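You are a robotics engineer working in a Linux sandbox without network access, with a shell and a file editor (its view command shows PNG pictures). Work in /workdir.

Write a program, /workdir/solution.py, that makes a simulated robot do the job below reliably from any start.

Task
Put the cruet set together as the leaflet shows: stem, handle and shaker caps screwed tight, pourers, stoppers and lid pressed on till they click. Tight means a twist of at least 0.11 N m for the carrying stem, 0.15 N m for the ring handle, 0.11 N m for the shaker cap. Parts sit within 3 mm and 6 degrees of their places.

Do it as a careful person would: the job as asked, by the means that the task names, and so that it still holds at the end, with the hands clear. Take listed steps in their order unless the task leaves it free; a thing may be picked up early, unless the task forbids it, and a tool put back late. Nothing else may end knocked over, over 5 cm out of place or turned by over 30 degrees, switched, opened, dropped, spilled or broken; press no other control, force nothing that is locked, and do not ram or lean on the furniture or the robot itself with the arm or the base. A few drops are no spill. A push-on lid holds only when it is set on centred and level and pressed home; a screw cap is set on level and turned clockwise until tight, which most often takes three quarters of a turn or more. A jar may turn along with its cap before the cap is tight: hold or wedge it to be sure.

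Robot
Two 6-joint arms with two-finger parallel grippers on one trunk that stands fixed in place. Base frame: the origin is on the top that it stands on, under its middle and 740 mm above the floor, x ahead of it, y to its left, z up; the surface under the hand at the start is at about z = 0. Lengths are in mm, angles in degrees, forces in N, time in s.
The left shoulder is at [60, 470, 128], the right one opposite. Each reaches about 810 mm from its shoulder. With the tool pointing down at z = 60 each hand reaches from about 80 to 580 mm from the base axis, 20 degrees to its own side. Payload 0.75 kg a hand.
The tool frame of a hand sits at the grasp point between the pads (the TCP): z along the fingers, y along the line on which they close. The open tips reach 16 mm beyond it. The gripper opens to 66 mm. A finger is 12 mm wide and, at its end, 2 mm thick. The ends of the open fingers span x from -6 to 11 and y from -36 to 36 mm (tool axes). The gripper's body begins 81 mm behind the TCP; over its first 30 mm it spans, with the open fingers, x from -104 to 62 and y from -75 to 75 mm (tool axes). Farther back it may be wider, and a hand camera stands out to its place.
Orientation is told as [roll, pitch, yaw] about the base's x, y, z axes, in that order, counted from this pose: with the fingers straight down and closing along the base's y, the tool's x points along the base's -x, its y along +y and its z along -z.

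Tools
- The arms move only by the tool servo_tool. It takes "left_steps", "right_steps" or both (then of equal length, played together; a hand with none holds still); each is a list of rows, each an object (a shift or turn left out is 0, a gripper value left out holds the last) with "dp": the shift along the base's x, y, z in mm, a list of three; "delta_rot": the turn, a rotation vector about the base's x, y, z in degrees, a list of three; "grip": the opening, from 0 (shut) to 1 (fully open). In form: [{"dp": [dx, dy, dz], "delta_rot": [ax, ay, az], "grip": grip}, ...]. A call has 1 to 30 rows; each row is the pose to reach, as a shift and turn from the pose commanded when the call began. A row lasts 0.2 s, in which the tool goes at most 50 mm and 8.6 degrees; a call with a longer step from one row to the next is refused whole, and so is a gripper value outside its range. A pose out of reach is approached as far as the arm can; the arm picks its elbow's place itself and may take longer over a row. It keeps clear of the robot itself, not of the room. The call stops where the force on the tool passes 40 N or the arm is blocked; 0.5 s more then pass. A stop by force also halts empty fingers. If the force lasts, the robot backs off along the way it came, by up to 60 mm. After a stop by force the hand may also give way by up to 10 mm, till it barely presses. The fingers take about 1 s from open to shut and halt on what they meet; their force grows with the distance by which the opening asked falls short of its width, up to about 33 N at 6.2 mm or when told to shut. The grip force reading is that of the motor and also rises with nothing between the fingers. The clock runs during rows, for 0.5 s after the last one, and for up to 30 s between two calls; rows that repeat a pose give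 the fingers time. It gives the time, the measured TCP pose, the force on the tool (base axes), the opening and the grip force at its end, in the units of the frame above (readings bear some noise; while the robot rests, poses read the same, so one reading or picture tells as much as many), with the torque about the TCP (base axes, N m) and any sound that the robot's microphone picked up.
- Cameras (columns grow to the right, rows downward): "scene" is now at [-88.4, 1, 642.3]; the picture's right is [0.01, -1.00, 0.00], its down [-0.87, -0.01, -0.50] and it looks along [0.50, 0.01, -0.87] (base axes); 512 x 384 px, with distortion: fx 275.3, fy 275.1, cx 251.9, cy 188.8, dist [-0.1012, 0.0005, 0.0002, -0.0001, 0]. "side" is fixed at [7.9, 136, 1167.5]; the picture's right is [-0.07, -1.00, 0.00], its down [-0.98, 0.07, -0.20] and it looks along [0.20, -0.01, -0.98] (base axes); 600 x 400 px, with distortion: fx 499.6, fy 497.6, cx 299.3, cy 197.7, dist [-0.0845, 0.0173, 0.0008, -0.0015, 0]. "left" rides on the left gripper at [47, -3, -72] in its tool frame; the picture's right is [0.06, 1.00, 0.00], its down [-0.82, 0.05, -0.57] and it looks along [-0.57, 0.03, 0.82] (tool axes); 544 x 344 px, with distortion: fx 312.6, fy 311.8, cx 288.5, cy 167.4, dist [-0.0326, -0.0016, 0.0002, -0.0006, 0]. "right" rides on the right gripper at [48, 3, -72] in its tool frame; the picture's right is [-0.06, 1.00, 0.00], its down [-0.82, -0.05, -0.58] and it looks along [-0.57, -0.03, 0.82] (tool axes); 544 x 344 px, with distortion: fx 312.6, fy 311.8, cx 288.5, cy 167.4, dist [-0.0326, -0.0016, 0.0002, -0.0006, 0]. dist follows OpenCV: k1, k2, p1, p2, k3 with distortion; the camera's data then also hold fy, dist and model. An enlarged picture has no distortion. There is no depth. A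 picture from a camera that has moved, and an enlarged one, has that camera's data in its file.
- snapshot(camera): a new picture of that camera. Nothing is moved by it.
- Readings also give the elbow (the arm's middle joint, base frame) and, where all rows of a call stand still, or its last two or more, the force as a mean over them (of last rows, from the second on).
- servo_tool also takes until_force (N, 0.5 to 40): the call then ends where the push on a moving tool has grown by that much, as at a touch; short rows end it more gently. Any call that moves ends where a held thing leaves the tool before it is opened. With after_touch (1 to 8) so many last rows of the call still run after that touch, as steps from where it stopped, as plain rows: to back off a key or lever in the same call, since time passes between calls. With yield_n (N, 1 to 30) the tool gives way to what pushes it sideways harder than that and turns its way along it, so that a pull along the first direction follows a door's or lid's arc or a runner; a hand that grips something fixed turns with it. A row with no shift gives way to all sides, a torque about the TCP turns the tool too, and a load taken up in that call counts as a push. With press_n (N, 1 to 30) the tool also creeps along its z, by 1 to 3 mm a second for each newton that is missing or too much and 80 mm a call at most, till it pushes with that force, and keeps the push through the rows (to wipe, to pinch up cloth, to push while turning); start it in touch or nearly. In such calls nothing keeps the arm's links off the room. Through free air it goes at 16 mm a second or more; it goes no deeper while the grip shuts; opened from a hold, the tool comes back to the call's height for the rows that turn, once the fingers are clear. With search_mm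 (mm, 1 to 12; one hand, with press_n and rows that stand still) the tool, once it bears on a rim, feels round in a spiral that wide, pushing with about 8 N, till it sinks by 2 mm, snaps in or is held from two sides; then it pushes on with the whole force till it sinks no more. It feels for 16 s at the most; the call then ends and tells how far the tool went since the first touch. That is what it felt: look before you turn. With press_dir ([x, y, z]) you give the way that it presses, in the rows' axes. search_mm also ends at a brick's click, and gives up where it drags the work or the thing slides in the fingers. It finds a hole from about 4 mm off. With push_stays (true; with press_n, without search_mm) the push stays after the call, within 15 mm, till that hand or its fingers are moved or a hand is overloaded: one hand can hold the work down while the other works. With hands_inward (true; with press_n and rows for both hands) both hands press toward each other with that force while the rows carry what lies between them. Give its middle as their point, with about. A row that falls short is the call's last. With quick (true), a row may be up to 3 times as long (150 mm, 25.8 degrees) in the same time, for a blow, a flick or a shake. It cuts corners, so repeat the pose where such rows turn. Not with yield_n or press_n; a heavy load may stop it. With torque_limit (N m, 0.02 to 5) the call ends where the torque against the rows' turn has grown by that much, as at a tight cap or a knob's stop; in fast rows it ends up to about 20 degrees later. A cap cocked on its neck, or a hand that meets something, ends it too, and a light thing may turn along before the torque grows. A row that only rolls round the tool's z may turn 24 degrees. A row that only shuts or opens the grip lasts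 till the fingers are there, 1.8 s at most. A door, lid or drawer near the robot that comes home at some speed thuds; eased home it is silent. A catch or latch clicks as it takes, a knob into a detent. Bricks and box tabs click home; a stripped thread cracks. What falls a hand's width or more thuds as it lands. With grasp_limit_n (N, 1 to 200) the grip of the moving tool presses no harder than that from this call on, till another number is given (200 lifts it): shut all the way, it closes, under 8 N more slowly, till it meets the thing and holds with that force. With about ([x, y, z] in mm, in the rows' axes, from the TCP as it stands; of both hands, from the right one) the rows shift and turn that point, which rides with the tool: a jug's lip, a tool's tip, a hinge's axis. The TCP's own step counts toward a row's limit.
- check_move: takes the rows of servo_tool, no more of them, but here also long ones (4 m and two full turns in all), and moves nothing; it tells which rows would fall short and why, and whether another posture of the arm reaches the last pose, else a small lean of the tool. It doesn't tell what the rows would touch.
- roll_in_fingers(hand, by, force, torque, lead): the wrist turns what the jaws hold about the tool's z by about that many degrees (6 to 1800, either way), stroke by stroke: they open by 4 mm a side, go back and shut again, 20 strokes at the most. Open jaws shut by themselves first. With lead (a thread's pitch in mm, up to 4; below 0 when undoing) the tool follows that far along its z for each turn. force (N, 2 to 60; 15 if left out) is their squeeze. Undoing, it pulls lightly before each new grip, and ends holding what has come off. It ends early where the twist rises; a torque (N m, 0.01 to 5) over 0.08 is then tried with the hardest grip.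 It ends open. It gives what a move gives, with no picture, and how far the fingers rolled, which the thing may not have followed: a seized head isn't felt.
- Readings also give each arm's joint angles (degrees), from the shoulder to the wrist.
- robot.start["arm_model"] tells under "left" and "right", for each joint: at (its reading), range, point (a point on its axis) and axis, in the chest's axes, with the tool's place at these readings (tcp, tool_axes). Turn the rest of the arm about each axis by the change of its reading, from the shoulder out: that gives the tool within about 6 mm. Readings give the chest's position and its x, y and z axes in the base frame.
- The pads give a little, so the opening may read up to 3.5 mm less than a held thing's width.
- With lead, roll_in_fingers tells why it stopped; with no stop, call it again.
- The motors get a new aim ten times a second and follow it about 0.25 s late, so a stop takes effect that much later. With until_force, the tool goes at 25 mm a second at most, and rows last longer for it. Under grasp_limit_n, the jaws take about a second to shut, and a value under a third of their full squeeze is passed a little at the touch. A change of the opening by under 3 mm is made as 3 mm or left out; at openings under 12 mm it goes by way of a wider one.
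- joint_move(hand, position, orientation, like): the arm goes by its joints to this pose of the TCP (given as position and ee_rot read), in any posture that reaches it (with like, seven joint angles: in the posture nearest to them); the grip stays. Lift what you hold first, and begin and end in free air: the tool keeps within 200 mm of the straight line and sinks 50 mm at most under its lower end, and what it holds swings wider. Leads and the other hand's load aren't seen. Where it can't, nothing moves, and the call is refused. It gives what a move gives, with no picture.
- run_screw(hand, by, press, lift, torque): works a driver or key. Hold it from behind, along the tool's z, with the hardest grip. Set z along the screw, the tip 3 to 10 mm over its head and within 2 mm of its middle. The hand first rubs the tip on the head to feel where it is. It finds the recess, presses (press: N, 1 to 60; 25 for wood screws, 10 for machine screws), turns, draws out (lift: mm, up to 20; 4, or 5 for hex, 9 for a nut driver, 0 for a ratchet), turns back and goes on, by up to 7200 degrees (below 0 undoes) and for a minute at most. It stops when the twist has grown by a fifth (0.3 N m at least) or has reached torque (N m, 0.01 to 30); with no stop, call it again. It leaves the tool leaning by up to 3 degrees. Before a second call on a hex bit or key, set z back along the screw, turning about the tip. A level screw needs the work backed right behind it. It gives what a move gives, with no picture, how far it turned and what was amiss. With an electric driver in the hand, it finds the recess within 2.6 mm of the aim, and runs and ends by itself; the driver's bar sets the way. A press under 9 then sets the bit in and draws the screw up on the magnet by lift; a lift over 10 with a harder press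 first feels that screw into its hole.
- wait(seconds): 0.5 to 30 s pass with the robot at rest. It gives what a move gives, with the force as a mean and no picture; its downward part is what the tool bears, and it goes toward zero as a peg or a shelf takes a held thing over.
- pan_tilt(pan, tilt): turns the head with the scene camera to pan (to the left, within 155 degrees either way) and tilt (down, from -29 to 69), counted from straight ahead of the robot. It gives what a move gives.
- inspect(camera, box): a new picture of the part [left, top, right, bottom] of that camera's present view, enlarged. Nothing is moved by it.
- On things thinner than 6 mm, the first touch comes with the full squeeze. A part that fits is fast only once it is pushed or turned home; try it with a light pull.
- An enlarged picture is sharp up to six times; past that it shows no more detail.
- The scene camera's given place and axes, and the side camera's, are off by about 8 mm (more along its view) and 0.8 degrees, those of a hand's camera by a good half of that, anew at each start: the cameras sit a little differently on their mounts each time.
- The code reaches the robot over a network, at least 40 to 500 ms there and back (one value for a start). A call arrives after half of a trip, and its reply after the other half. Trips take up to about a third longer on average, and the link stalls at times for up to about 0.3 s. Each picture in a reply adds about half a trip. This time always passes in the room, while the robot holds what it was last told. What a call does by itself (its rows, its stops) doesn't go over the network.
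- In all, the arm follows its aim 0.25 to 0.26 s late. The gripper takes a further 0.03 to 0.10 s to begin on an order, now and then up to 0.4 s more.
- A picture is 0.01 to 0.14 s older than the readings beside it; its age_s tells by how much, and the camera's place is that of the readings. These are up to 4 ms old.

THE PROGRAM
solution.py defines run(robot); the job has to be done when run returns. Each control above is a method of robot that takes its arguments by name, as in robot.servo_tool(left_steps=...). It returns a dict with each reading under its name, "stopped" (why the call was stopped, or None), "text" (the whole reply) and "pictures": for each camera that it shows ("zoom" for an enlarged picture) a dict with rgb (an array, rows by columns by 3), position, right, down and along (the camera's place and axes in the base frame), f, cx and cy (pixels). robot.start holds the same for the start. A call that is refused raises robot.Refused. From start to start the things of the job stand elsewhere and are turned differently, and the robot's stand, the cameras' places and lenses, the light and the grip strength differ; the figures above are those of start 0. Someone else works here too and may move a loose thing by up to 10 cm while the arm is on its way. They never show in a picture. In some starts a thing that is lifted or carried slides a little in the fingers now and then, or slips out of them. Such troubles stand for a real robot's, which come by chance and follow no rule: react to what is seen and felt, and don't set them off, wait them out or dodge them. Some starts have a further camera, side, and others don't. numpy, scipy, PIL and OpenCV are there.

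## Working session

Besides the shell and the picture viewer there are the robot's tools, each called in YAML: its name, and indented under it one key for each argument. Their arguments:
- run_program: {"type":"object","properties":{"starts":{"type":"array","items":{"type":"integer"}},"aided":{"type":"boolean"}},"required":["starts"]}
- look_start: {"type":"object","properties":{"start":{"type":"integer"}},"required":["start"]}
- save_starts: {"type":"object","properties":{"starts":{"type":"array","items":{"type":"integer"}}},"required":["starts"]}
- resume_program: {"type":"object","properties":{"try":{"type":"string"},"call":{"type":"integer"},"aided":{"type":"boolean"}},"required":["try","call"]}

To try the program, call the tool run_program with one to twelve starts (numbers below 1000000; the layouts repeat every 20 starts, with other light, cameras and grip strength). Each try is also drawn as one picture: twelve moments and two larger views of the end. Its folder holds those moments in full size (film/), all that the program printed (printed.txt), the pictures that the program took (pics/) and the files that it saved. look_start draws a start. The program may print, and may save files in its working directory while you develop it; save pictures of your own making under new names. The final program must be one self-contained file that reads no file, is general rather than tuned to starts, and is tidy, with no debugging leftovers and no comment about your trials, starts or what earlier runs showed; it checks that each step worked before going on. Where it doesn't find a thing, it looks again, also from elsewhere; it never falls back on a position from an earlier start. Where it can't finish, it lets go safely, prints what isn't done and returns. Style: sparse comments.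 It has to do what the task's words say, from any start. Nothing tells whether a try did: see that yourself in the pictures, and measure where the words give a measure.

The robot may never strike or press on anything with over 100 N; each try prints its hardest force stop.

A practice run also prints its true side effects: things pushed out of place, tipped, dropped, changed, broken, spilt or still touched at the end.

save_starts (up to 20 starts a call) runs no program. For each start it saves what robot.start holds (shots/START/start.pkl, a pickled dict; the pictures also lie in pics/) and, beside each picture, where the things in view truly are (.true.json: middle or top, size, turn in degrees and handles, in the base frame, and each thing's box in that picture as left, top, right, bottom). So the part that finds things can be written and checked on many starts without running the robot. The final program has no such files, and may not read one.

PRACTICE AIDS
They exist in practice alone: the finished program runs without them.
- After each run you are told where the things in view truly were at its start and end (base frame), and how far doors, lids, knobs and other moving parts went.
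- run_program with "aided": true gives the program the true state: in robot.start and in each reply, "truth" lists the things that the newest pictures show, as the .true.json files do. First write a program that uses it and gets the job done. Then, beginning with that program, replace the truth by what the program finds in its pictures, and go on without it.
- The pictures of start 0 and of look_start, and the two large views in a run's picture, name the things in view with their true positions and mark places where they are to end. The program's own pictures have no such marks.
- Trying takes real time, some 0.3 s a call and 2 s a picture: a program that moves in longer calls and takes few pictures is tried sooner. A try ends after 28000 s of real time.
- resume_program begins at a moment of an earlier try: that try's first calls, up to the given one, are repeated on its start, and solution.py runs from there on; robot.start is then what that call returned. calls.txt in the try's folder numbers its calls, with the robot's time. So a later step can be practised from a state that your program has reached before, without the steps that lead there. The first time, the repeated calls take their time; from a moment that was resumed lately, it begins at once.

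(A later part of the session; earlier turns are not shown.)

```bash
cd /workdir && cat src/kin.py src/fit.py src/model.py
```

```text
"""Puts the cruet set together with two arms, a head camera and the two hand cameras.

Lengths are in mm and angles in degrees. Poses are 4 x 4 frames in the base frame.
"""
import contextlib
import itertools

import cv2
import numpy as np
from scipy import optimize
from scipy.spatial.transform import Rotation

# ---------------------------------------------------------------- frames and kinematics

X, Y, Z = np.eye(3)
DOWN = np.diag([-1.0, 1.0, -1.0])
SIDE = {'left': 1.0, 'right': -1.0}
UPPER, FORE, WRIST, ELBOW_SET = 305.94, 300.0, 199.7, 11.31
JOINT_RANGE = np.array([[-166, -95, 28.5, -166, 18, -166], [166, 66, 160, 166, 119, 166]])


def unit(v):
    return np.asarray(v, float) / max(np.linalg.norm(v), 1e-9)


def turn(vec):
    """Rotation matrix of a rotation vector in degrees."""
    return cv2.Rodrigues(np.radians(np.asarray(vec, float)))[0]


def turn_of(R):
    return Rotation.from_matrix(R[:3, :3]).as_rotvec(degrees=True)


def frame(p=(0, 0, 0), R=np.eye(3)):
    T = np.eye(4)
    T[:3, :3], T[:3, 3] = R, p
    return T


def inv(T):
    return frame(-T[:3, :3].T @ T[:3, 3], T[:3, :3].T)


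def apply(T, pts):
    return np.asarray(pts, float) @ T[:3, :3].T + T[:3, 3]


def wrap(a, period=360.0):
    return (a + period / 2) % period - period / 2


def angle(a, b):
    return float(np.degrees(np.arctan2(np.linalg.norm(np.cross(a, b)), np.dot(a, b))))


def bearing(v):
    return float(np.degrees(np.arctan2(v[1], v[0])))


def shifted(T, d):
    return frame(T[:3, 3] + d, T[:3, :3])


def spun(T, degrees, centre):
    """The frame turned about the vertical through a point."""
    R = turn(degrees * Z)
    return frame(centre + R @ (T[:3, 3] - centre), R @ T[:3, :3])


def standing(p, yaw=0.0):
    return frame(p, turn(yaw * Z))


def stance(T):
    """0 for a frame that stands upright, 1 for one on its side, 2 for one upside down."""
    return round(angle(T[:3, 2], Z) / 90)


def step_pose(T, x):
    return frame(T[:3, 3] + x[:3], turn(x[3:]) @ T[:3, :3])


def pose_gap(T, U):
    return np.r_[T[:3, 3] - U[:3, 3], turn_of(T[:3, :3] @ U[:3, :3].T)]


def state_of(T):
    """A tool frame as position, yaw, bank of the closing axis and lean about that axis."""
    return np.r_[T[:3, 3], Rotation.from_matrix(T[:3, :3] @ DOWN).as_euler('ZXY', degrees=True)]


def frame_of(state):
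    return frame(state[:3], turn(state[3] * Z) @ turn(state[4] * X) @ turn(state[5] * Y) @ DOWN)


def shoulder(hand):
    return np.array([60.0, 470.0 * SIDE[hand], 128.0])


def links(hand, q):
    """Elbow, wrist and tool frame for the six joint angles."""
    s = SIDE[hand]
    R = turn(-s * q[0] * Z)
    elbow = shoulder(hand) + R @ turn((q[1] + ELBOW_SET) * Y) @ (UPPER * Z)
    R = R @ turn((q[1] + q[2] - 90) * Y)
    wrist = elbow + FORE * R[:, 0]
    R = R @ turn(-s * q[3] * X) @ turn(q[4] * Y) @ turn(-s * q[5] * X)
    return elbow, wrist, frame(wrist + WRIST * R[:, 0], np.column_stack([-R[:, 2], R[:, 1], R[:, 0]]))


def fk(hand, q):
    return links(hand, q)[2]


def span(hand, T):
    """From the shoulder to the wrist."""
    return T[:3, 3] - WRIST * T[:3, 2] - shoulder(hand)


def ik(hand, T):
    """Joint angles for a tool frame, with the elbow up and the wrist bent forward."""
    s, w = SIDE[hand], span(hand, T)
    r, d = np.hypot(w[0], w[1]), min(max(np.linalg.norm(w), 20), UPPER + FORE - 0.01)
    q0 = -s * bearing(w)
    lean = np.degrees(np.arctan2(r, w[2]) - np.arccos((UPPER ** 2 + d * d - FORE ** 2) / (2 * UPPER * d)))
    bend = 180 - np.degrees(np.arccos((UPPER ** 2 + FORE ** 2 - d * d) / (2 * UPPER * FORE)))
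    M = (turn(-s * q0 * Z) @ turn((lean + bend - 90) * Y)).T @ np.column_stack([T[:3, 2], T[:3, 1], -T[:3, 0]])
    q3, q5 = -s * bearing([-M[2, 0], M[1, 0]]), -s * bearing([M[0, 2], M[0, 1]])
    q4 = bearing([M[0, 0], np.hypot(M[1, 0], M[2, 0])])
    return np.array([q0, lean - ELBOW_SET, bend + ELBOW_SET, q3, q4, q5])


def strain(hand, T):
    """How awkward a tool frame is for the arm; infinite where it is out of reach."""
    q, d = ik(hand, T), np.linalg.norm(span(hand, T))
    spare = np.minimum(q - JOINT_RANGE[0], JOINT_RANGE[1] - q).min()
    over = np.array([(d - 550) / 30, (40 - q[4]) / 15, (q[4] - 105) / 12, (abs(q[3]) - 90) / 50,
                     (abs(q[5]) - 110) / 50, (q[2] - 140) / 15, (4.5 - spare) / 1.5])
    return float(np.sum(np.maximum(over, 0) ** 2)) if spare >= 0 else np.inf


def read_pose(reply, hand):
    R = Rotation.from_euler('xyz', reply[hand + '_ee_rot'], degrees=True).as_matrix()
    return frame(reply[hand + '_position'], R @ DOWN)


def camera_frame(picture):
    u, _, vt = np.linalg.svd(np.column_stack([picture['right'], picture['down'], picture['along']]))
    return frame(picture['position'], u @ vt)


# ---------------------------------------------------------------- shapes

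class Lathe:
    """Solid of revolution; the outline runs from the bottom up as (radius, height, crisp edge)."""

    def __init__(self, outline, rings=(), at=(0.0, 0.0)):
        self.r, self.z, self.crisp = np.array(outline, float).T
        self.rings, self.at = rings, np.array([*at, 0.0])
        self.rising = self.z + 1e-6 * np.arange(len(self.z))

    def inside(self, p, margin):
        p = p - self.at
        z = p[..., 2]
        return ((z > self.z[0] - margin) & (z < self.z[-1] + margin)
                & (np.hypot(p[..., 0], p[..., 1]) < np.interp(z, self.rising, self.r) + margin))

    def contour(self, eye, step):
        eye = eye - self.at
        r, z = np.r_[0, self.r, 0], np.r_[self.z[0], self.z, self.z[-1]]
        dr, dz = np.diff(r), np.diff(z)
        rho, facing = max(np.hypot(eye[0], eye[1]), 1e-6), np.arctan2(eye[1], eye[0])
        out = [circle(rr, zz, step) for rr, zz in self.rings]
        for i in range(1, len(r) - 1):
            P, D = circle(r[i], z[i], step)
            toward = (P[:, :2] @ eye[:2]) / r[i] - r[i]
            below, above = (dz[k] * toward - dr[k] * (eye[2] - z[i]) > 0 for k in (i - 1, i))
            keep = (below | above) if self.crisp[i - 1] else (below ^ above)
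            out.append((P[keep], D[keep]))
            c = (r[i] - dr[i] / dz[i] * (z[i] - eye[2])) / rho if dz[i] > 1e-6 else 2
            if abs(c) < 1:
                for a in facing + np.array([-1, 1]) * np.arccos(c):
                    u = np.array([np.cos(a), np.sin(a), 0])
                    out.append(line(u * r[i] + Z * z[i], u * r[i + 1] + Z * z[i + 1], step))
        P, D = join(out)
        return P + self.at, D


class Slab:
    """Upright box with rounded corners."""

    def __init__(self, half_x, half_y, corner, low, high, lines=()):
        self.half, self.corner, self.low, self.high = np.array([half_x, half_y]), corner, low, high
        self.lines = lines

    def inside(self, p, margin):
        over = np.maximum(np.abs(p[..., :2]) - (self.half - self.corner), 0)
        return ((p[..., 2] > self.low - margin) & (p[..., 2] < self.high + margin)
                & (np.hypot(over[..., 0], over[..., 1]) < self.corner + margin))

    def contour(self, eye, step):
        out = [make(step) for make in self.lines]
        for z in (self.low, self.high):
            P, D = rectangle(*self.half, z, step, trim=self.corner)
            seen = (np.cross(D, Z) * (eye - P)).sum(1) > 0
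            keep = seen | ((eye[2] > z) == (z == self.high))
            out.append((P[keep], D[keep]))
        posts = np.array([[1, 1], [-1, 1], [-1, -1], [1, -1]]) * (self.half - self.corner)
        ahead = unit(-eye[:2])
        across = np.array([-ahead[1], ahead[0]])
        if np.any(np.abs(eye[:2]) > self.half):
            for s in (-1, 1):
                rel = posts - eye[:2]
                k = np.argmax(np.arctan2(s * rel @ across, rel @ ahead))
                c = posts[k] + s * self.corner * unit([-rel[k, 1], rel[k, 0]])
                out.append(line(np.r_[c, self.low + 1], np.r_[c, self.high - 1], step))
        return join(out)


class Hoop:
    """Torus that stands in the x-z plane."""

    def __init__(self, radius, tube, height):
        self.radius, self.tube, self.height = radius, tube, height

    def inside(self, p, margin):
        return np.hypot(np.hypot(p[..., 0], p[..., 2] - self.height) - self.radius, p[..., 1]) < self.tube + margin

    def contour(self, eye, step):
        C, D = (v[:, [0, 2, 1]] for v in circle(self.radius, 0, step))
        C = C + Z * self.height
        n = np.cross(D, C - eye)
        size = np.linalg.norm(n, axis=1)
        keep = size > 0.35 * np.linalg.norm(C - eye, axis=1)
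        n = (self.tube * n / size[:, None])[keep]
        return np.r_[C[keep] + n, C[keep] - n], np.r_[D[keep], D[keep]]


def circle(r, z, step, at=(0.0, 0.0)):
    a = np.linspace(0, 2 * np.pi, max(8, int(2 * np.pi * r / step)), endpoint=False)
    c, s = np.cos(a), np.sin(a)
    return np.column_stack([at[0] + r * c, at[1] + r * s, z + 0 * a]), np.column_stack([-s, c, 0 * a])


def line(a, b, step):
    n = max(1, int(round(np.linalg.norm(b - a) / step)))
    return a + np.outer((np.arange(n) + 0.5) / n, b - a), np.tile(unit(b - a), (n, 1))


def rectangle(hx, hy, z, step, at=(0.0, 0.0), trim=1.5):
    c = np.array([[hx, hy, z], [-hx, hy, z], [-hx, -hy, z], [hx, -hy, z]]) + [*at, 0]
    return join([line(a + trim * unit(b - a), b - trim * unit(b - a), step) for a, b in zip(c, np.roll(c, -1, 0))])


def join(pieces):
    return np.concatenate([p for p, _ in pieces]), np.concatenate([d for _, d in pieces])


MARCH = np.array([1, 2, 3.5, 5, 7, 10, 13, 17, 21, 26, 32, 39, 47, 56, 66, 78, 92, 108, 126])


def hidden(shapes, P, eye, margin):
    rays = eye - P
    rays /= np.linalg.norm(rays, axis=1)[:, None]
    pts = P[:, None] + MARCH[None, :, None] * rays[:, None]
    return np.any([s.inside(pts, margin).any(1) for s in shapes], axis=0)


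def outline(shapes, eye, step):
    """Edge points and their directions, as seen from an eye in the thing's own frame."""
    P, D = join([s.contour(eye, step) for s in shapes])
    keep = ~hidden(shapes, P, eye, -0.25)
    return P[keep], D[keep]


# ---------------------------------------------------------------- pictures and edge fitting

class View:
    """An undistorted picture with its camera frame and a mask of what the fingers cover."""

    def __init__(self, picture, camera):
        self.rgb = picture['rgb']
        self.f, self.centre = picture['f'], np.array([picture['cx'], picture['cy']]) - 0.5
        self.size = np.array(self.rgb.shape[1::-1])
        self.camera = camera
        self.smooth = cv2.GaussianBlur(self.rgb.astype(np.float32), (0, 0), 0.8)
        self.covered = np.zeros(self.rgb.shape[:2], np.uint8)

    def pixel(self, pts):
        """Pixels of points given in the camera's frame."""
        return self.f * pts[..., :2] / np.maximum(pts[..., 2:], 1.0) + self.centre

    def project(self, pts):
        return self.pixel(apply(inv(self.camera), pts))

    def on_table(self, T):
        """A fitted pose moved along the line of sight till it stands on the table."""
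        eye = self.camera[:3, 3]
        return standing(eye + (T[:3, 3] - eye) * eye[2] / (eye[2] - T[2, 3]), bearing(T[:, 0]))

    def clear(self, uv, border=3):
        ok = np.all((uv > border) & (uv < self.size - 1 - border), axis=-1)
        i = np.clip(uv, 0, self.size - 1).astype(int)
        return ok & (self.covered[i[..., 1], i[..., 0]] == 0)

    def sample(self, uv, image=None):
        image = self.smooth if image is None else image
        flat = uv.reshape(-1, uv.shape[-2], 2).astype(np.float32)
        out = cv2.remap(image, flat, None, cv2.INTER_LINEAR, borderMode=cv2.BORDER_REPLICATE)
        return out.reshape(uv.shape[:-1] + image.shape[2:])

    def edges(self, shapes, T, others=(), spacing=5.0):
        """Visible edge points of a thing at pose T: own coordinates, pixels and picture normals."""
        M = inv(self.camera) @ T
        P, D = outline(shapes, inv(M)[:3, 3], max(0.5, spacing * max(M[2, 3], 60) / self.f))
        uv = self.pixel(apply(M, P))
        along = self.pixel(apply(M, P + 0.2 * D)) - uv
        size = np.linalg.norm(along, axis=1)
        keep = self.clear(uv) & (size > 0.03 * self.f / max(M[2, 3], 60)) & (apply(M, P)[:, 2] > 20)
        for other, U in others:
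            if keep.any():
                back = inv(U)
                keep[keep] = ~hidden(other, apply(back @ T, P[keep]), apply(back, self.camera[:3, 3]), 1.2)
        along = along[keep] / size[keep, None]
        return P[keep], uv[keep], np.column_stack([-along[:, 1], along[:, 0]])

    def profiles(self, uv, normal, reach):
        """Edge strength along each normal, from -reach to reach pixels."""
        steps = np.arange(-reach - 1, reach + 2.0)
        along = np.column_stack([normal[:, 1], -normal[:, 0]])
        line_pts = uv[:, None] + steps[None, :, None] * normal[:, None]
        colour = sum(self.sample(line_pts + k * along[:, None]) for k in (-1.5, 0, 1.5)) / 3
        strength = np.linalg.norm(colour[:, 2:] - colour[:, :-2], axis=2) / 2
        return strength * self.clear(line_pts[:, 1:-1], 1)

    def match(self, uv, normal, reach):
        """Offset of the likeliest edge along each normal, and how far it can be trusted."""
        g = self.profiles(uv, normal, reach + 1)
        mid = g[:, 1:-1]
        offsets = np.arange(-reach, reach + 1.0)
        peak = (mid >= g[:, :-2]) & (mid > g[:, 2:])
        merit = peak * mid / (mid + 10) * np.exp(-0.5 * (offsets / (0.6 * reach)) ** 2)
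        k, rows = merit.argmax(1), np.arange(len(g))
        a, b, c = g[rows, k], g[rows, k + 1], g[rows, k + 2]
        fine = 0.5 * (a - c) / np.minimum(a - 2 * b + c, -1e-6)
        return offsets[k] + np.clip(fine, -0.5, 0.5), (merit[rows, k] > 0) * b * b / (b * b + 25)

    def best_shift(self, uv, normal, reach):
        """The shift in the picture that puts the most edge under the given edge points."""
        stride = max(1.0, reach / 22)
        blur = cv2.GaussianBlur(self.smooth, (0, 0), 0.6 * stride)
        gx, gy = (cv2.Sobel(blur, cv2.CV_32F, *d) / 8 * stride ** 0.5 for d in ((1, 0), (0, 1)))
        free = (self.covered == 0).astype(np.float32)
        tensor = np.dstack([(gx * gx).sum(2), 2 * (gx * gy).sum(2), (gy * gy).sum(2)]) * free[..., None]
        every = max(1, len(uv) // 160)
        uv, normal = uv[::every], normal[::every]
        grid = np.arange(-reach, reach + 0.1, stride)
        shifts = np.stack(np.meshgrid(grid, grid), -1).reshape(-1, 2)
        t = self.sample(uv[None] + shifts[:, None], tensor)
        across = (t * np.column_stack([normal[:, 0] ** 2, normal[:, 0] * normal[:, 1], normal[:, 1] ** 2])).sum(2)
        total = t[..., 0] + t[..., 2]
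        score = (np.maximum(across, 0) ** 2 / (total + 1e-3) / (total + 16)).mean(1)
        return shifts[np.argmax(score - 0.04 * (shifts ** 2).sum(1) / reach ** 2)]


class Fit:
    """A fitted pose, with the share of edge points that were found and their number."""

    def __init__(self, pose, share, count, information=None):
        self.pose, self.share, self.count, self.information = pose, share, count, information


def belief(shift, rotation, axes=np.eye(3), pivot=np.zeros(3)):
    """Information matrix of a pose known to so many mm and degrees along given axes, about a pivot."""
    sigma = np.r_[np.broadcast_to(shift, 3), np.broadcast_to(rotation, 3)]
    lever = np.eye(6)
    lever[:3, 3:] = np.radians(np.cross(np.eye(3), pivot)).T
    A = np.kron(np.eye(2), axes.T) @ lever
    return A.T @ np.diag(1.0 / sigma ** 2) @ A


def pixel_rates(view, T, P):
    """Pixels per mm of shift and per degree of turn of a thing, for each of its points."""
    arm = P @ T[:3, :3].T
    c = apply(inv(view.camera), arm + T[:3, 3])
    d = np.zeros((len(P), 2, 3))
    d[:, 0, 0] = d[:, 1, 1] = view.f / c[:, 2]
    d[:, :, 2] = -view.f * c[:, :2] / c[:, 2:] ** 2
    d = d @ view.camera[:3, :3].T
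    return np.concatenate([d, np.radians(np.cross(arm[:, None], d))], axis=2)


def refine(views, shapes, guess, prior, others=(), search=0.0, start=None):
    """Fits a thing's pose to the edges in the views; search is how many mm the guess may be off."""
    T = guess if start is None else start
    main = views[0]
    if search:
        P, uv, normal = main.edges(shapes, T, others)
        if len(P) < 12:
            return Fit(T, 0.0, 0)
        depth = apply(inv(main.camera) @ T, P)[:, 2].mean()
        shift = main.best_shift(uv, normal, max(4.0, search * main.f / depth))
        J = pixel_rates(main, T, P).mean(0)
        T = step_pose(T, np.linalg.solve(4 * J.T @ J + prior, 4 * J.T @ shift))
    share = count = 0
    H = np.zeros((6, 6))
    for reach in (12, 8, 5, 3, 3):
        found = []
        for view in views:
            P, uv, normal = view.edges(shapes, T, others)
            if len(P):
                offset, trust = view.match(uv, normal, reach)
                found.append((view, P, uv + offset[:, None] * normal, normal, trust))
        count = sum(len(f[1]) for f in found)
        if count < 12:
            return Fit(T, 0.0, count)
        trust = np.concatenate([f[4] for f in found])
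        for width in (0.6 * reach, 0.35 * reach, 0.25 * reach):
            J = np.concatenate([(pixel_rates(v, T, P) * n[..., None]).sum(1) for v, P, _, n, _ in found])
            miss = np.concatenate([((aim - v.project(apply(T, P))) * n).sum(1) for v, P, aim, n, _ in found])
            w = trust / (1 + (miss / width) ** 2) ** 2 * min(0.5, 60.0 / count)
            H = J.T @ (J * w[:, None])
            T = step_pose(T, np.linalg.solve(H + prior, J.T @ (w * miss) - prior @ pose_gap(T, guess)))
        share = float(np.mean(trust * np.exp(-0.5 * (miss / 1.2) ** 2)))
    return Fit(T, share, count, H)


# ---------------------------------------------------------------- the things

BLOCK_TOP, POCKET_FLOOR, TRAY_FLOOR, TRAY_RIM = 35.0, 13.0, 4.0, 17.0
BLOCK_HALF, TRAY_HALF = np.array([105.0, 75.0]), np.array([135.0, 105.0])
SEATS = {'oil cruet': (-63.0, 36.0), 'vinegar cruet': (63.0, 36.0), 'stem': (0.0, 36.0),
         'salt shaker': (-66.0, -33.0), 'pepper shaker': (66.0, -33.0), 'pot': (0.0, -33.0)}
POCKETS = [lambda step: circle(28.3, BLOCK_TOP, step, SEATS['oil cruet']),
           lambda step: circle(25.3, BLOCK_TOP, step, SEATS['vinegar cruet']),
           lambda step: circle(16.7, BLOCK_TOP, step, SEATS['pot']),
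           lambda step: rectangle(17.8, 17.8, BLOCK_TOP, step, SEATS['salt shaker']),
           lambda step: rectangle(17.8, 17.8, BLOCK_TOP, step, SEATS['pepper shaker'])]


class Kind:
    """A kind of thing, standing on its own origin.

    bulk: sections as (radius, bottom, top); hold: height and width of the grip;
    period: after how many degrees it looks the same again, 0 if it is round;
    core: points inside the part that has its colour, by default inside the widest section.
    """

    def __init__(self, shapes, bulk, hold=(0, 0), period=0, core=None):
        self.shapes, self.bulk, self.period = shapes, bulk, period
        self.grip_height, self.width = hold
        self.height, self.radius = bulk[-1][2], max(b[0] for b in bulk)
        corner = 1.35 if period == 90 else 1.0
        self.points = np.concatenate([circle(r * corner, z, 8.0)[0] for r, low, high in bulk
                                      for z in np.linspace(low, high, 2 + int((high - low) / 20))])
        self.core = filling(*max(bulk)) if core is None else core


def box_points(low, high, step):
    axes = [np.linspace(a, b, 2 + int((b - a) / step)) for a, b in zip(low, high)]
    pts = np.array(list(itertools.product(*axes)))
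    return pts[np.any((pts == low) | (pts == high), axis=1)]


def filling(r, low, high):
    return np.concatenate([circle(0.8 * r, z, r)[0] for z in np.linspace(low + 2, high - 2, 4)])


def sheet(half_x, half_y, z):
    return np.array([(x * half_x, y * half_y, z) for x in np.linspace(-1, 1, 7) for y in np.linspace(-1, 1, 5)])


def bottle(r, shoulder_z, neck, neck_z, bore, height, label, grip):
    rise = neck_z - shoulder_z
    curve = [(r + (neck - r) * k, shoulder_z + rise * t, 0)
             for t, k in ((0, 0), (0.24, 0.05), (0.55, 0.55), (0.77, 0.88), (1, 1))]
    shape = Lathe([(r - 1.5, 0, 0), (r, 1.5, 0), *curve, (neck, height - 1, 0), (neck - 1, height, 1)],
                  rings=[(bore, height), *((r + 0.1, z) for z in label)])
    bulk = [(r + 0.3, 0, shoulder_z + 10), (0.72 * r, shoulder_z + 10, neck_z - 8), (neck + 0.3, neck_z - 8, height)]
    return Kind([shape], bulk, hold=(grip, 2 * r))


def pourer(cork, spout):
    shape = Lathe([(cork - 1.1, 0, 0), (cork, 1.1, 0), (cork, 12.1, 0), (13.45, 12.1, 1), (13.45, 22.9, 0),
                   (13.2, 23.1, 1), (spout, 23.1, 0), (spout, 36.3, 1), (spout - 1, 37.3, 1)])
    return Kind([shape], [(cork, 0, 12.1), (13.4, 12.1, 23.1), (spout, 23.1, 37.3)], hold=(18, 26.8))


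def stopper(bore):
    return Kind([Lathe([(8, 0, 1), (8, 18.3, 0), (6, 21.6, 1)], rings=[(bore, 0)])], [(8, 0, 21.6)], hold=(12, 16))


OIL = bottle(27.45, 59.3, 12.4, 92.4, 9.05, 105, (44, 59.3), 42)
VINEGAR = bottle(24.45, 49.2, 10.9, 79.5, 7.6, 92, (31, 47.1), 38)
POURERS = OIL_POURER, VINEGAR_POURER = pourer(8.1, 4.0), pourer(6.6, 3.25)
STOPPERS = OIL_STOPPER, VINEGAR_STOPPER = stopper(4.4), stopper(3.7)
SHAKER = Kind([Slab(16.9, 16.9, 2, 0, 50), Lathe([(12.1, 50, 1), (12.1, 60, 0), (11, 62, 1)], rings=[(8.85, 62)])],
              [(17, 0, 50), (12.2, 50, 62)], hold=(43, 33.8), period=90)
POT = Kind([Lathe([(16, 0, 0), (16, 70, 1)], rings=[(12.8, 70)])], [(16.2, 0, 70)], hold=(57, 32))
STEM = Kind([Lathe([(11, 0, 0), (11, 14, 0), (8, 18.5, 0), (8, 119.5, 0), (7.4, 120.1, 1), (2.9, 120.1, 0),
                    (2.9, 129.4, 0), (2.3, 130, 1)])], [(11, 0, 16), (8, 16, 130)], hold=(52, 16),
            core=filling(6, 0, 120))
CAP = Kind([Lathe([(15, 0, 0), (15, 12, 0), (13, 14.6, 1)])], [(15.1, 0, 14.6)], hold=(8.5, 30))
LID = Kind([Lathe([(12.5, 0, 0), (12.5, 8, 0), (17, 8, 1), (17, 17.3, 0), (16.5, 18.5, 0), (15.3, 19, 0)])],
           [(12.5, 0, 8), (17, 8, 19)], hold=(14, 34))
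RING = Kind([Lathe([(9, 0, 0), (9, 13, 0), (5, 15, 0), (5, 17, 0)]), Hoop(19, 3.5, 37)],
            [(9, 0, 14), (23, 14, 60)], hold=(8.5, 18), period=180,
            core=circle(19, 0, 8)[0][:, [0, 2, 1]] + 37 * Z)
HOOP = Kind(RING.shapes, RING.bulk, hold=(37, 45), period=180)
CUP = Kind([Lathe([(10.3, 0, 0), (10.3, 13, 1)], rings=[(6.8, 13)])], [(10.3, 0, 13)])
BLOCK = Kind([Slab(*BLOCK_HALF, 8, 0, BLOCK_TOP, POCKETS), Lathe([(2.9, BLOCK_TOP, 0), (2.9, 46, 1)], at=SEATS['stem'])],
             [(105, 0, BLOCK_TOP)], period=360, core=sheet(97, 67, BLOCK_TOP))
TRAY = Kind([Slab(*TRAY_HALF, 12, TRAY_RIM - 1, TRAY_RIM)], [(135, 0, TRAY_RIM)], period=180, core=sheet(122, 92, 10))
PEGS = [(0, 0, 0), *itertools.product((-90, 90), (-61, 61), (0,))]
VESSELS, TIPPY = (OIL, VINEGAR, SHAKER, POT), (*POURERS, *STOPPERS)
BLOCK.points = box_points([*-BLOCK_HALF, 0], [*BLOCK_HALF, BLOCK_TOP], 40)
FIXTURES = [(0, 0, 0, 0, 0, 58, 30), (-20, 0, 0, 20, 0, 32, 700),
            *((*shoulder(hand)[:2], 0, 0, 0, r, top) for hand in SIDE for r, top in ((115, 25), (75, 180)))]


def pinch(kind, in_hand):
    """Height and width of the grip on a thing that lies so in the hand: across it, or from end to end."""
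    return (kind.height / 2, kind.height) if abs(in_hand[1, 2]) > 0.7 else (kind.grip_height, kind.width)


class Thing:
    """A thing on the table. Once it sits on a base, place is its pose in the base's frame."""

    def __init__(self, name, kind, tint):
        self.name, self.kind, self.tint = name, kind, tint
        self.pose = self.base = self.place = self.seat = None
        self.turned, self.snapped, self.held_before, self.done = 0.0, False, False, False
        self.not_at, self.idle, self.twists = [], [], []

    @property
    def middle(self):
        return apply(self.pose, self.kind.height / 2 * Z)

    def prisms(self):
        """Its bulk as upright prisms: middle x, y, heading, half length, half width, rounding, top."""
        T = self.pose
        if self.kind is BLOCK:
            stud = apply(T, [*SEATS['stem'], 46])
            return [(*T[:2, 3], bearing(T[:, 0]), 97, 67, 8, T[2, 3] + BLOCK_TOP), (*stud[:2], 0, 0, 0, 3, stud[2])]
        if self.kind is TRAY:
            out = [(*T[:2, 3], bearing(T[:, 0]), *TRAY_HALF, 0, TRAY_FLOOR - 3), (*T[:2, 3], 0, 0, 0, 1, TRAY_FLOOR + 5)]
            for s, across in itertools.product((-1, 1), np.eye(2)):
                edge = apply(T, np.r_[s * (TRAY_HALF - 2) * across, 0])
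                out.append((*edge[:2], bearing(T[:, 0]), *TRAY_HALF * (1 - across), 2, TRAY_RIM))
            return out
        out = []
        for i, (r, low, high) in enumerate(self.kind.bulk):
            c = apply(T, (low + high) / 2 * Z)
            if stance(T) == 1:
                out.append((*c[:2], bearing(T[:, 2]), (high - low) / 2, r, 0, c[2] + r))
            else:
                half = r - 2 if self.kind.period == 90 and i == 0 else 0
                out.append((*c[:2], bearing(T[:, 0]), half, half, r - half, c[2] + (high - low) / 2))
        return out


# ---------------------------------------------------------------- the hand

TIP = 16.4
FINGER = np.array([(TIP, -1.5, 8.5, 1.7), (-10, -11, 13.5, 14), (-50, -26, 24, 30), (-81, -30, 30, 30)])
HOUSINGS = [((-32, -75, -115), (32, 75, -80)), ((35, -14, -95), (62, 14, -58)),
            ((-104, -45, -150), (-30, 45, -81)), ((-35, -35, -235), (35, 35, -115))]


def finger_points(width, levels=(TIP, 13, 9, 4, -2, -9, -17, -26, -36, -47, -58, -70)):
    out = []
    for z in levels:
        back, front, thick = (np.interp(-z, -FINGER[:, 0], FINGER[:, k]) for k in (1, 2, 3))
        out += [(x, s * (width / 2 + y), z) for s in (-1, 1) for y in (0, thick)
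                for x in np.linspace(back, front, 3 if z > -20 else 5)]
    return np.array(out)


HOUSING = np.concatenate([box_points(low, high, step) for (low, high), step in zip(HOUSINGS, (13, 11, 15, 24))])


class Fingers:
    """The edges of the fingertips that a hand's camera sees, in the tool's frame."""

    def __init__(self, width):
        self.half = width / 2 - 0.12

    def inside(self, p, margin):
        return np.zeros(p.shape[:-1], bool)

    def contour(self, eye, step):
        path = np.array([(-14.4, 3.6, -19.6), (-1.5, 0, TIP), (8.5, 0, TIP), (8.5, 1.7, TIP), (13.4, 13.8, -9.6)])
        path = path + self.half * Y
        return join([line(a * (1, s, 1), b * (1, s, 1), step) for s in (-1, 1) for a, b in zip(path, path[1:])])
```

```bash
cd /workdir && cat src/arm.py src/plan.py
```

```text
# ---------------------------------------------------------------- cameras and arms

class Setback(Exception):
    """A step did not work out and has to be begun again."""


def enlarge(robot, name, camera, points):
    """A picture of the part of a camera's view that holds the given points."""
    lens = robot.start['pictures'][name]
    size = np.array(lens['rgb'].shape[1::-1], float)
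    c = apply(inv(camera), points)
    xy = np.clip(c[:, :2] / np.maximum(c[:, 2:], 10), -1.1, 1.1)
    uv = xy * (1 + lens['dist'][0] * (xy ** 2).sum(1, keepdims=True)) * lens['f'] + [lens['cx'], lens['cy']]
    low, high = np.clip(uv.min(0), 0, size), np.clip(uv.max(0), 0, size)
    half = size / 2 * np.clip(max((high - low) / size), 0.35, 1)
    centre = np.clip((low + high) / 2, half, size - half)
    box = np.clip(np.round(np.r_[centre - half, centre + half]), 0, np.r_[size, size])
    return robot.inspect(camera=name, box=[int(b) for b in box])['pictures']['zoom']


def padded(points, margin):
    return np.concatenate([points + s * margin * axis for s in (-1, 1) for axis in (X, Y)])


def between(hand, a, b, stride, swing):
    """Tool frames along the line from one set of joint angles (left out) to another, in steps no longer than given."""
    rough = [fk(hand, q) for q in np.linspace(a, b, 6)]
    gaps = np.array([pose_gap(T, U) for T, U in zip(rough, rough[1:])]).reshape(-1, 2, 3)
    n = int(5 * (np.linalg.norm(gaps, axis=2) / [stride, swing]).max()) + 1
    return [fk(hand, q) for q in np.linspace(a, b, n + 1)[1:]]


class Arm:
    """One arm. Its poses are true ones: the readings, corrected by the calibrated joint offsets.

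    The joints sag under the arm's weight and lag in friction, and the commanded pose, aim, allows for both:
    drive tells from -1 to 1 which way each joint is being moved, and trim is the sag learnt on the spot.
    """

    GIVE = np.array([0.3, 0.18, 0.18, 2.0, 2.0, 3.0])  # degrees for each N m

    def __init__(self, robot, hand):
        self.robot, self.hand = robot, hand
        self.offsets, self.drive, self.trim = np.zeros((3, 6))
        self.load = self.in_hand = None
        self.heard = set()
        self.note({**robot.start, 'text': ''})
        self.aim, self.adrift = self.aim_for(self.pose), True
        self.nominal = self.mount = inv(self.read) @ camera_frame(robot.start['pictures'][hand])

    def note(self, reply):
        self.reply, self.read = reply, read_pose(reply, self.hand)
        self.width, self.joints = reply[self.hand + '_width'], ik(self.hand, self.read)
        self.heard.update(sound for sound in ('snap', 'click', 'crack') if sound in reply['text'])
        if self.load:
            self.load.pose = self.pose @ self.in_hand

    @property
    def pose(self):
        return fk(self.hand, ik(self.hand, self.read) + self.offsets)

    def aim_for(self, T, force=0.0):
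        """The next command on a path: it brings the tool to a frame, where it bears down with a force."""
        q, reach = ik(self.hand, T) - self.offsets, np.linalg.norm(span(self.hand, T)[:2])
        if force:
            levers = np.array([(fk(self.hand, q + 0.01 * e) - fk(self.hand, q))[2, 3] for e in np.eye(6)])
            q = q - self.GIVE * force * levers / np.radians(0.01) / 1000
        self.drive, self.joints = np.clip(self.drive + (q - self.joints) / 0.04, -1, 1), q
        sag, lag = [0, 0.0023 * reach, 0.57, 0, 0, 0], [0.23, 0.0012 * reach, 0.35, 0.11, 0.06, 0.25]
        return fk(self.hand, q - self.trim - sag + self.drive * lag)

    def anchor(self):
        """Sets the command anew in free air, since a stop leaves it unknown."""
        if self.adrift:
            aim = self.aim_for(self.pose)
            rot = Rotation.from_matrix(aim[:3, :3] @ DOWN).as_euler('xyz', degrees=True)
            try:
                self.note(self.robot.joint_move(hand=self.hand, position=aim[:3, 3].tolist(), orientation=rot.tolist(),
                                                like=list(self.reply[self.hand + '_joint angles'])))
                self.aim, self.adrift = aim, False
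            except self.robot.Refused:
                pass

    def send(self, rows, **options):
        self.note(self.robot.servo_tool(**{self.hand + '_steps': rows}, **options))
        if self.reply['stopped']:
            self.aim, self.adrift = self.read, True
        if self.load and self.width < self.load.kind.width - 7:
            lost, self.load = self.load, None
            lost.pose = None
            raise Setback(f'the {lost.name} has slipped out of the fingers')
        return self.reply['stopped']

    def command(self, aims, **options):
        """Runs through commanded frames; tells why it stopped early, if it did."""
        path = [self.aim]
        for T in aims:
            last, gap = path[-1], pose_gap(T, path[-1])
            n = int(max(np.linalg.norm(gap[:3]) / 45, np.linalg.norm(gap[3:]) / 8.2)) + 1
            path += [step_pose(last, gap * k / n) for k in range(1, n + 1)]
        for part in np.array_split(path[1:], 1 + (len(path) - 2) // 30):
            gaps = [pose_gap(T, self.aim).tolist() for T in part]
            self.aim = part[-1]
            if self.send([{'dp': g[:3], 'delta_rot': g[3:]} for g in gaps], **options):
                return self.reply['stopped']
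        return None

    def play(self, poses, **options):
        return self.command([self.aim_for(T) for T in poses], **options)

    def follow(self, postures):
        """Moves through free air along a path of joint angles, starting and ending gently."""
        path, self.trim = [fk(self.hand, postures[0])], np.zeros(6)
        path += [T for a, b in zip(postures, postures[1:]) for T in between(self.hand, a, b, 38.0, 7.5)]
        first, last = (step_pose(T, pose_gap(U, T) / 2) for T, U in (path[:2], path[-2:]))
        if self.play([first, *path[1:-1], last, path[-1], path[-1]]):
            raise Setback(f'the {self.hand} arm was stopped on its way')

    def glide(self, a, b, stride=4.0):
        """Moves straight from one tool frame to a nearby one."""
        gap = pose_gap(b, a)
        n = int(max(np.linalg.norm(gap[:3]) / stride, np.linalg.norm(gap[3:]) / 6)) + 1
        if self.play([step_pose(a, gap * min(k, n) / n) for k in range(1, n + 2)]):
            raise Setback(f'the {self.hand} hand was stopped')

    def settle(self, T, point, gaps=(), way=Z, within=0.7):
        """Brings a point of the tool to where it lies at T, by way of halts at gaps before it; returns the miss."""
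        here = self.pose
        for k, gap in enumerate((*gaps, 0, 0, 0, 0)):
            goal = shifted(T, gap * way)
            self.glide(here, goal, stride=4 + gap / 4 + np.linalg.norm((goal - here)[:3, 3]) / 8)
            here, miss = goal, apply(self.pose, point) - apply(goal, point)
            log('   settle', k, gap, miss)
            near = np.linalg.norm(miss * [1, 1, 0.5]) < within * (1 + 0.25 * (k - len(gaps)))
            if not gap and (near or (k and miss @ way > 4)):
                break
            error = wrap(ik(self.hand, self.pose) - ik(self.hand, goal))
            self.trim = np.clip(self.trim + (0.5 if k else 0.85) * error, -1.2, 1.2)
        return miss

    @property
    def twist(self):
        """The torque against a clockwise turn, with the wrist's own friction in it."""
        return -self.read[:3, 2] @ self.reply[self.hand + '_torque']

    def open_to(self, width):
        if abs(width - self.width) > 2:
            self.send([{'grip': float(np.clip(width / 66.0, 0, 1))}], grasp_limit_n=200)

    def shut(self):
        self.send([{'grip': 0.0}] * 3, grasp_limit_n=200)

    def view_from(self, tool, picture, masked=True):
        """The view that a picture gives with the tool at a frame, but for what the fingers cover."""
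        view, pts = View(picture, tool @ self.mount), finger_points(self.width, (TIP, -10, -50))
        for finger in (pts[pts[:, 1] >= 0], pts[pts[:, 1] <= 0]) if masked else ():
            uv = np.clip(view.project(apply(tool, finger)), -9000, 9000)
            cv2.fillConvexPoly(view.covered, cv2.convexHull(uv.astype(np.int32)), 1)
        view.covered = cv2.dilate(view.covered, np.ones((2 * int(view.f / 150) + 1,) * 2, np.uint8))
        return view

    def view(self, points, masked=True):
        picture = enlarge(self.robot, self.hand, self.pose @ self.mount, points)
        self.read = camera_frame(picture) @ inv(self.nominal)
        return self.view_from(self.pose, picture, masked)

    @property
    def outer_points(self):
        """Points on the fingers and on what they hold, in the tool's frame."""
        fingers = finger_points(self.width)
        return np.r_[fingers, apply(self.in_hand, self.load.kind.points)] if self.load else fingers

    def find_mount(self):
        """Finds where the camera really sits from the fingers in its picture."""
        for width in (40, 30, 52):
            self.open_to(width)
            tool = self.pose
            view = self.view(apply(tool, padded(finger_points(self.width, (TIP, -15)), 6)), masked=False)
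            view.camera = self.nominal
            starts = [frame(d * self.nominal[:3, 2]) for d in range(-24, 25, 4)]
            fit = max((refine([view], [Fingers(self.width)], np.eye(4), belief(8, 0.5), search=14, start=T)
                       for T in starts), key=lambda f: f.share)
            if fit.share > 0.8:
                self.mount = inv(fit.pose) @ self.nominal
                return
        raise Setback(f'the {self.hand} camera does not show its fingers')


# ---------------------------------------------------------------- planning

class Room:
    """What stands in the way, as upright prisms."""

    def __init__(self, prisms):
        self.prisms = np.array(prisms, float).reshape(-1, 7)

    def gaps(self, points):
        """How far each point is from the nearest prism, up to 30."""
        p = self.prisms
        if len(points):
            low, high = points.min(0), points.max(0)
            reach = np.hypot(p[:, 3], p[:, 4]) + p[:, 5] + 30
            aside = np.abs(p[:, :2] - np.clip(p[:, :2], low[:2], high[:2])).max(1)
            p = p[(p[:, 6] > low[2] - 30) & (aside < reach)]
        c, s = np.cos(np.radians(p[:, 2])), np.sin(np.radians(p[:, 2]))
        dx, dy = points[:, :1] - p[:, 0], points[:, 1:2] - p[:, 1]
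        u, v = np.abs(dx * c + dy * s) - p[:, 3], np.abs(dy * c - dx * s) - p[:, 4]
        flat = np.sqrt(np.maximum(u, 0) ** 2 + np.maximum(v, 0) ** 2) + np.minimum(np.maximum(u, v), 0) - p[:, 5]
        up = points[:, 2:] - p[:, 6]
        apart = np.sqrt(np.maximum(flat, 0) ** 2 + np.maximum(up, 0) ** 2) + np.minimum(np.maximum(flat, up), 0)
        return apart.min(1, initial=30.0)

    def clearance(self, points):
        return float(self.gaps(points).min())


def body_clearance(room, hand, T):
    """Clearance of the gripper's body, the wrist and the forearm."""
    elbow, wrist, _ = links(hand, ik(hand, T))
    forearm = wrist + np.outer(np.linspace(0, 0.7, 6), elbow - wrist)
    return min(room.clearance(apply(T, HOUSING)), room.clearance(padded(forearm - 25 * Z, 30)))


def route(room, arm, goal):
    """A free path of joint angles from where the arm stands to a tool frame; open vessels are kept upright."""
    hand, start, parts = arm.hand, arm.pose, arm.outer_points

    def clearance(T):
        return min(room.clearance(apply(T, parts)), body_clearance(room, hand, T))

    def tilt(T):
        return angle((T @ arm.in_hand)[:3, 2], Z) if arm.load and arm.load.kind in VESSELS else 0

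    ends, most_tilt = [(T[:3, 3], clearance(T) - 2) for T in (start, goal)], max(45, tilt(start) + 5, tilt(goal) + 5)

    def free(a, b, margin):
        steps = between(hand, a, b, 15.0, 7.0)
        for T in steps[::-1]:
            need = min(margin, *(c + 0.2 * np.linalg.norm(T[:3, 3] - p) for p, c in ends))
            if tilt(T) > most_tilt or clearance(T) < need:
                return False
        return True

    first, last = ik(hand, start), ik(hand, goal)
    for rise in (None, 0, 35, 70, 110):
        vias = [] if rise is None else [shifted(T, (max(start[2, 3], goal[2, 3]) + rise - T[2, 3]) * Z) for T in (start, goal)]
        path = [first, *(np.clip(ik(hand, T), *JOINT_RANGE) for T in vias), last]
        if all(free(a, b, 22.0) for a, b in zip(path, path[1:])):
            return path
    path = explore(first, last, lambda a, b: free(a, b, 20.0)) or explore(first, last, lambda a, b: free(a, b, 12.0))
    if not path:
        raise Setback(f'the {hand} arm finds no free way')
    return path


def explore(first, last, free, tries=700):
    """Grows random trees of postures from both ends till they meet; returns the shortened path, if any."""
    chance, weight = np.random.default_rng(), np.array([3, 3, 2, 1, 1, 0.7])
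    low = np.maximum(np.minimum(first, last) - [25, 40, 10, 35, 25, 35], JOINT_RANGE[0])
    high = np.minimum(np.maximum(first, last) + [25, 10, 50, 35, 25, 35], JOINT_RANGE[1])
    trees = [[[first]], [[last]]]

    def grow(tree, q):
        branch = min(tree, key=lambda b: np.linalg.norm((b[-1] - q) * weight))
        for step in np.linspace(branch[-1], q, 2 + int(np.linalg.norm((branch[-1] - q) * weight) / 25))[1:]:
            if not free(branch[-1], step):
                return branch, False
            branch = branch + [step]
            tree.append(branch)
        return branch, True

    for k in range(tries):
        one, _ = grow(trees[k % 2], chance.uniform(low, high))
        other, met = grow(trees[1 - k % 2], one[-1])
        if met:
            rest, path = (other + one[::-1]) if k % 2 else (one + other[::-1]), [first]
            while len(rest) > 1:
                rest = rest[next((i for i in range(len(rest) - 1, 1, -1) if free(rest[0], rest[i])), 1):]
                path.append(rest[0])
            return path
    return None


PAD, NAIL = np.array([1.5, 0.0, TIP - 4]), np.array([3.5, 0.0, TIP])
PLAY = 4.5


def grasp(kind, spin, lean, roll=0):
    """The tool in a thing's own frame, with the pads at its grip."""
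    R = turn(spin * Z) @ turn(lean * Y) @ turn(roll * Z) @ DOWN
    return frame(pinch(kind, R.T)[0] * Z - R @ PAD, R)


def grip_leans(kind, start, goal):
    """The leans and rolls of the tool, each after its cost, in which a thing may go from one pose to another.

    A lean below zero brings the camera low, where it sees the seat badly.
    """
    best = {(0, 0): [(0, 0)], (1, 0): [(0, 68), (10, -58)], (1, 1): [(0, 90), (0, -90)], (2, 1): [(0, 135), (0, -135)]}
    out = [(cost + (more / (12 if -40 < lean + more < 0 else 15)) ** 2, lean + more, 0)
           for cost, lean in best.get((stance(start), stance(goal)), ()) for more in range(-35, 45, 5)]
    out = [option for option in out if fits_in_hand(kind, option[1])]
    return sorted(out + [(3, 90, 90), (3, -90, 90)] * (stance(start) == stance(goal) == 1 and kind.height < 45))


def grip_spins(kind, pose):
    """The ways round its own axis that a thing can be gripped, each with its cost.

    On a round thing that lies, the jaws may bank to keep clear of a neighbour.
    """
    if stance(pose) != 1:
        return [(spin, 0.0) for spin in range(0, 360, kind.period or 15)]
    level = bearing(pose[:3, :3].T @ np.cross(Z, pose[:3, 2]))
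    return [(level + side + bank, (bank / 12) ** 2) for side in (-90, 90)
            for bank in ((0,) if kind.period else (0, -9, 9, -17, 17, -25, 25))]


def seating(in_hand, goal, like, step=1):
    """The tool frame near the given one that brings a held thing to a goal, turned by a multiple of step."""
    spin = bearing((inv(goal) @ like @ in_hand)[:, 0])
    return goal @ standing([0, 0, 0], step * round(spin / step)) @ inv(in_hand)


def way_out(kind, pose, T):
    """The shift that takes open fingers clear of a thing: upward, or backward if the tool lies low."""
    way = unit(Z - T[:3, 1] * T[2, 1]) if T[2, 2] < -0.7 else -T[:3, 2]
    return way * (((apply(pose, kind.points) - apply(T, PAD)) @ way).max() + 20)


def awkwardness(room, hand, T, opening, *shifts):
    """The cost of working at a tool frame and of reaching it by the given shifts."""
    cost = 0.7 * strain(hand, T) + 0.5 * max(strain(hand, shifted(T, d)) for d in shifts)
    body = body_clearance(room, hand, T) if cost < 60 else 0
    if body < 5:
        return np.inf
    fingers = room.clearance(apply(T, finger_points(opening)))
    return cost + (max(0, 7 - fingers) / 2) ** 2 + 3 * max(0, 2 - fingers) ** 2 + (max(0, 22 - body) / 5) ** 2


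def lookout(room, arm, target, roll, lean, distance):
    """A tool frame, near the one asked for, from which the hand's camera sees a target; else None."""
    ahead, options = bearing(target - shoulder(arm.hand)), []
    for other, extra in itertools.product(range(-40, 50, 5), (0, 40, 80)):
        T = frame_of([0, 0, 0, ahead + roll, 0, other])
        T = shifted(T, target - apply(T, arm.mount[:3, 3] + (distance + extra) * unit([-0.36, 0, 0.93])))
        cost = strain(arm.hand, T) + ((other - lean) / 12) ** 2 + extra / 30
        if (cost < 40 and T[2, 3] > 130 and body_clearance(room, arm.hand, T) > 29
                and room.clearance(apply(T, finger_points(66)) - 25 * Z) > 29):
            options.append((cost, T))
    return cheapest(options)[1] if options else None


def vantage(room, arm, thing, hover, things):
    """The given tool frame, or one beside it from which the held part hides less of a thing."""
    others, options = screens(thing, thing.pose, [t for t in things if t is not arm.load]), []
    for shift in [0 * Z] + [turn(a * Z) @ [d, 0, 8] for d in (20, 40) for a in range(0, 360, 45)]:
        T = shifted(hover, shift)
        view = arm.view_from(T, arm.robot.start['pictures'][arm.hand])
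        shown = len(view.edges(thing.kind.shapes, thing.pose, others + [(arm.load.kind.shapes, T @ arm.in_hand)])[0])
        gap = min(min(room.clearance(apply(U, arm.outer_points)), body_clearance(room, arm.hand, U))
                  for U in (T, shifted(hover, shift / 2)))
        if gap > 10 or not options:
            options.append((np.linalg.norm(shift) / 20 + (36 / (shown + 1)) ** 2 + strain(arm.hand, T) / 3, T, shown))
    log('   vantage', options[0][2], cheapest(options)[2], (cheapest(options)[1] - hover)[:3, 3])
    return cheapest(options)[1]


def cheapest(options):
    return min(options, key=lambda option: option[0])


def fits_in_hand(kind, lean):
    """Whether a thing gripped at this lean stays clear of the gripper's body."""
    points = apply(inv(grasp(kind, 0, lean)), kind.points)
    return not any(np.all((points > np.array(low) - 6) & (points < np.array(high) + 6), axis=1).any()
                   for low, high in HOUSINGS)
```

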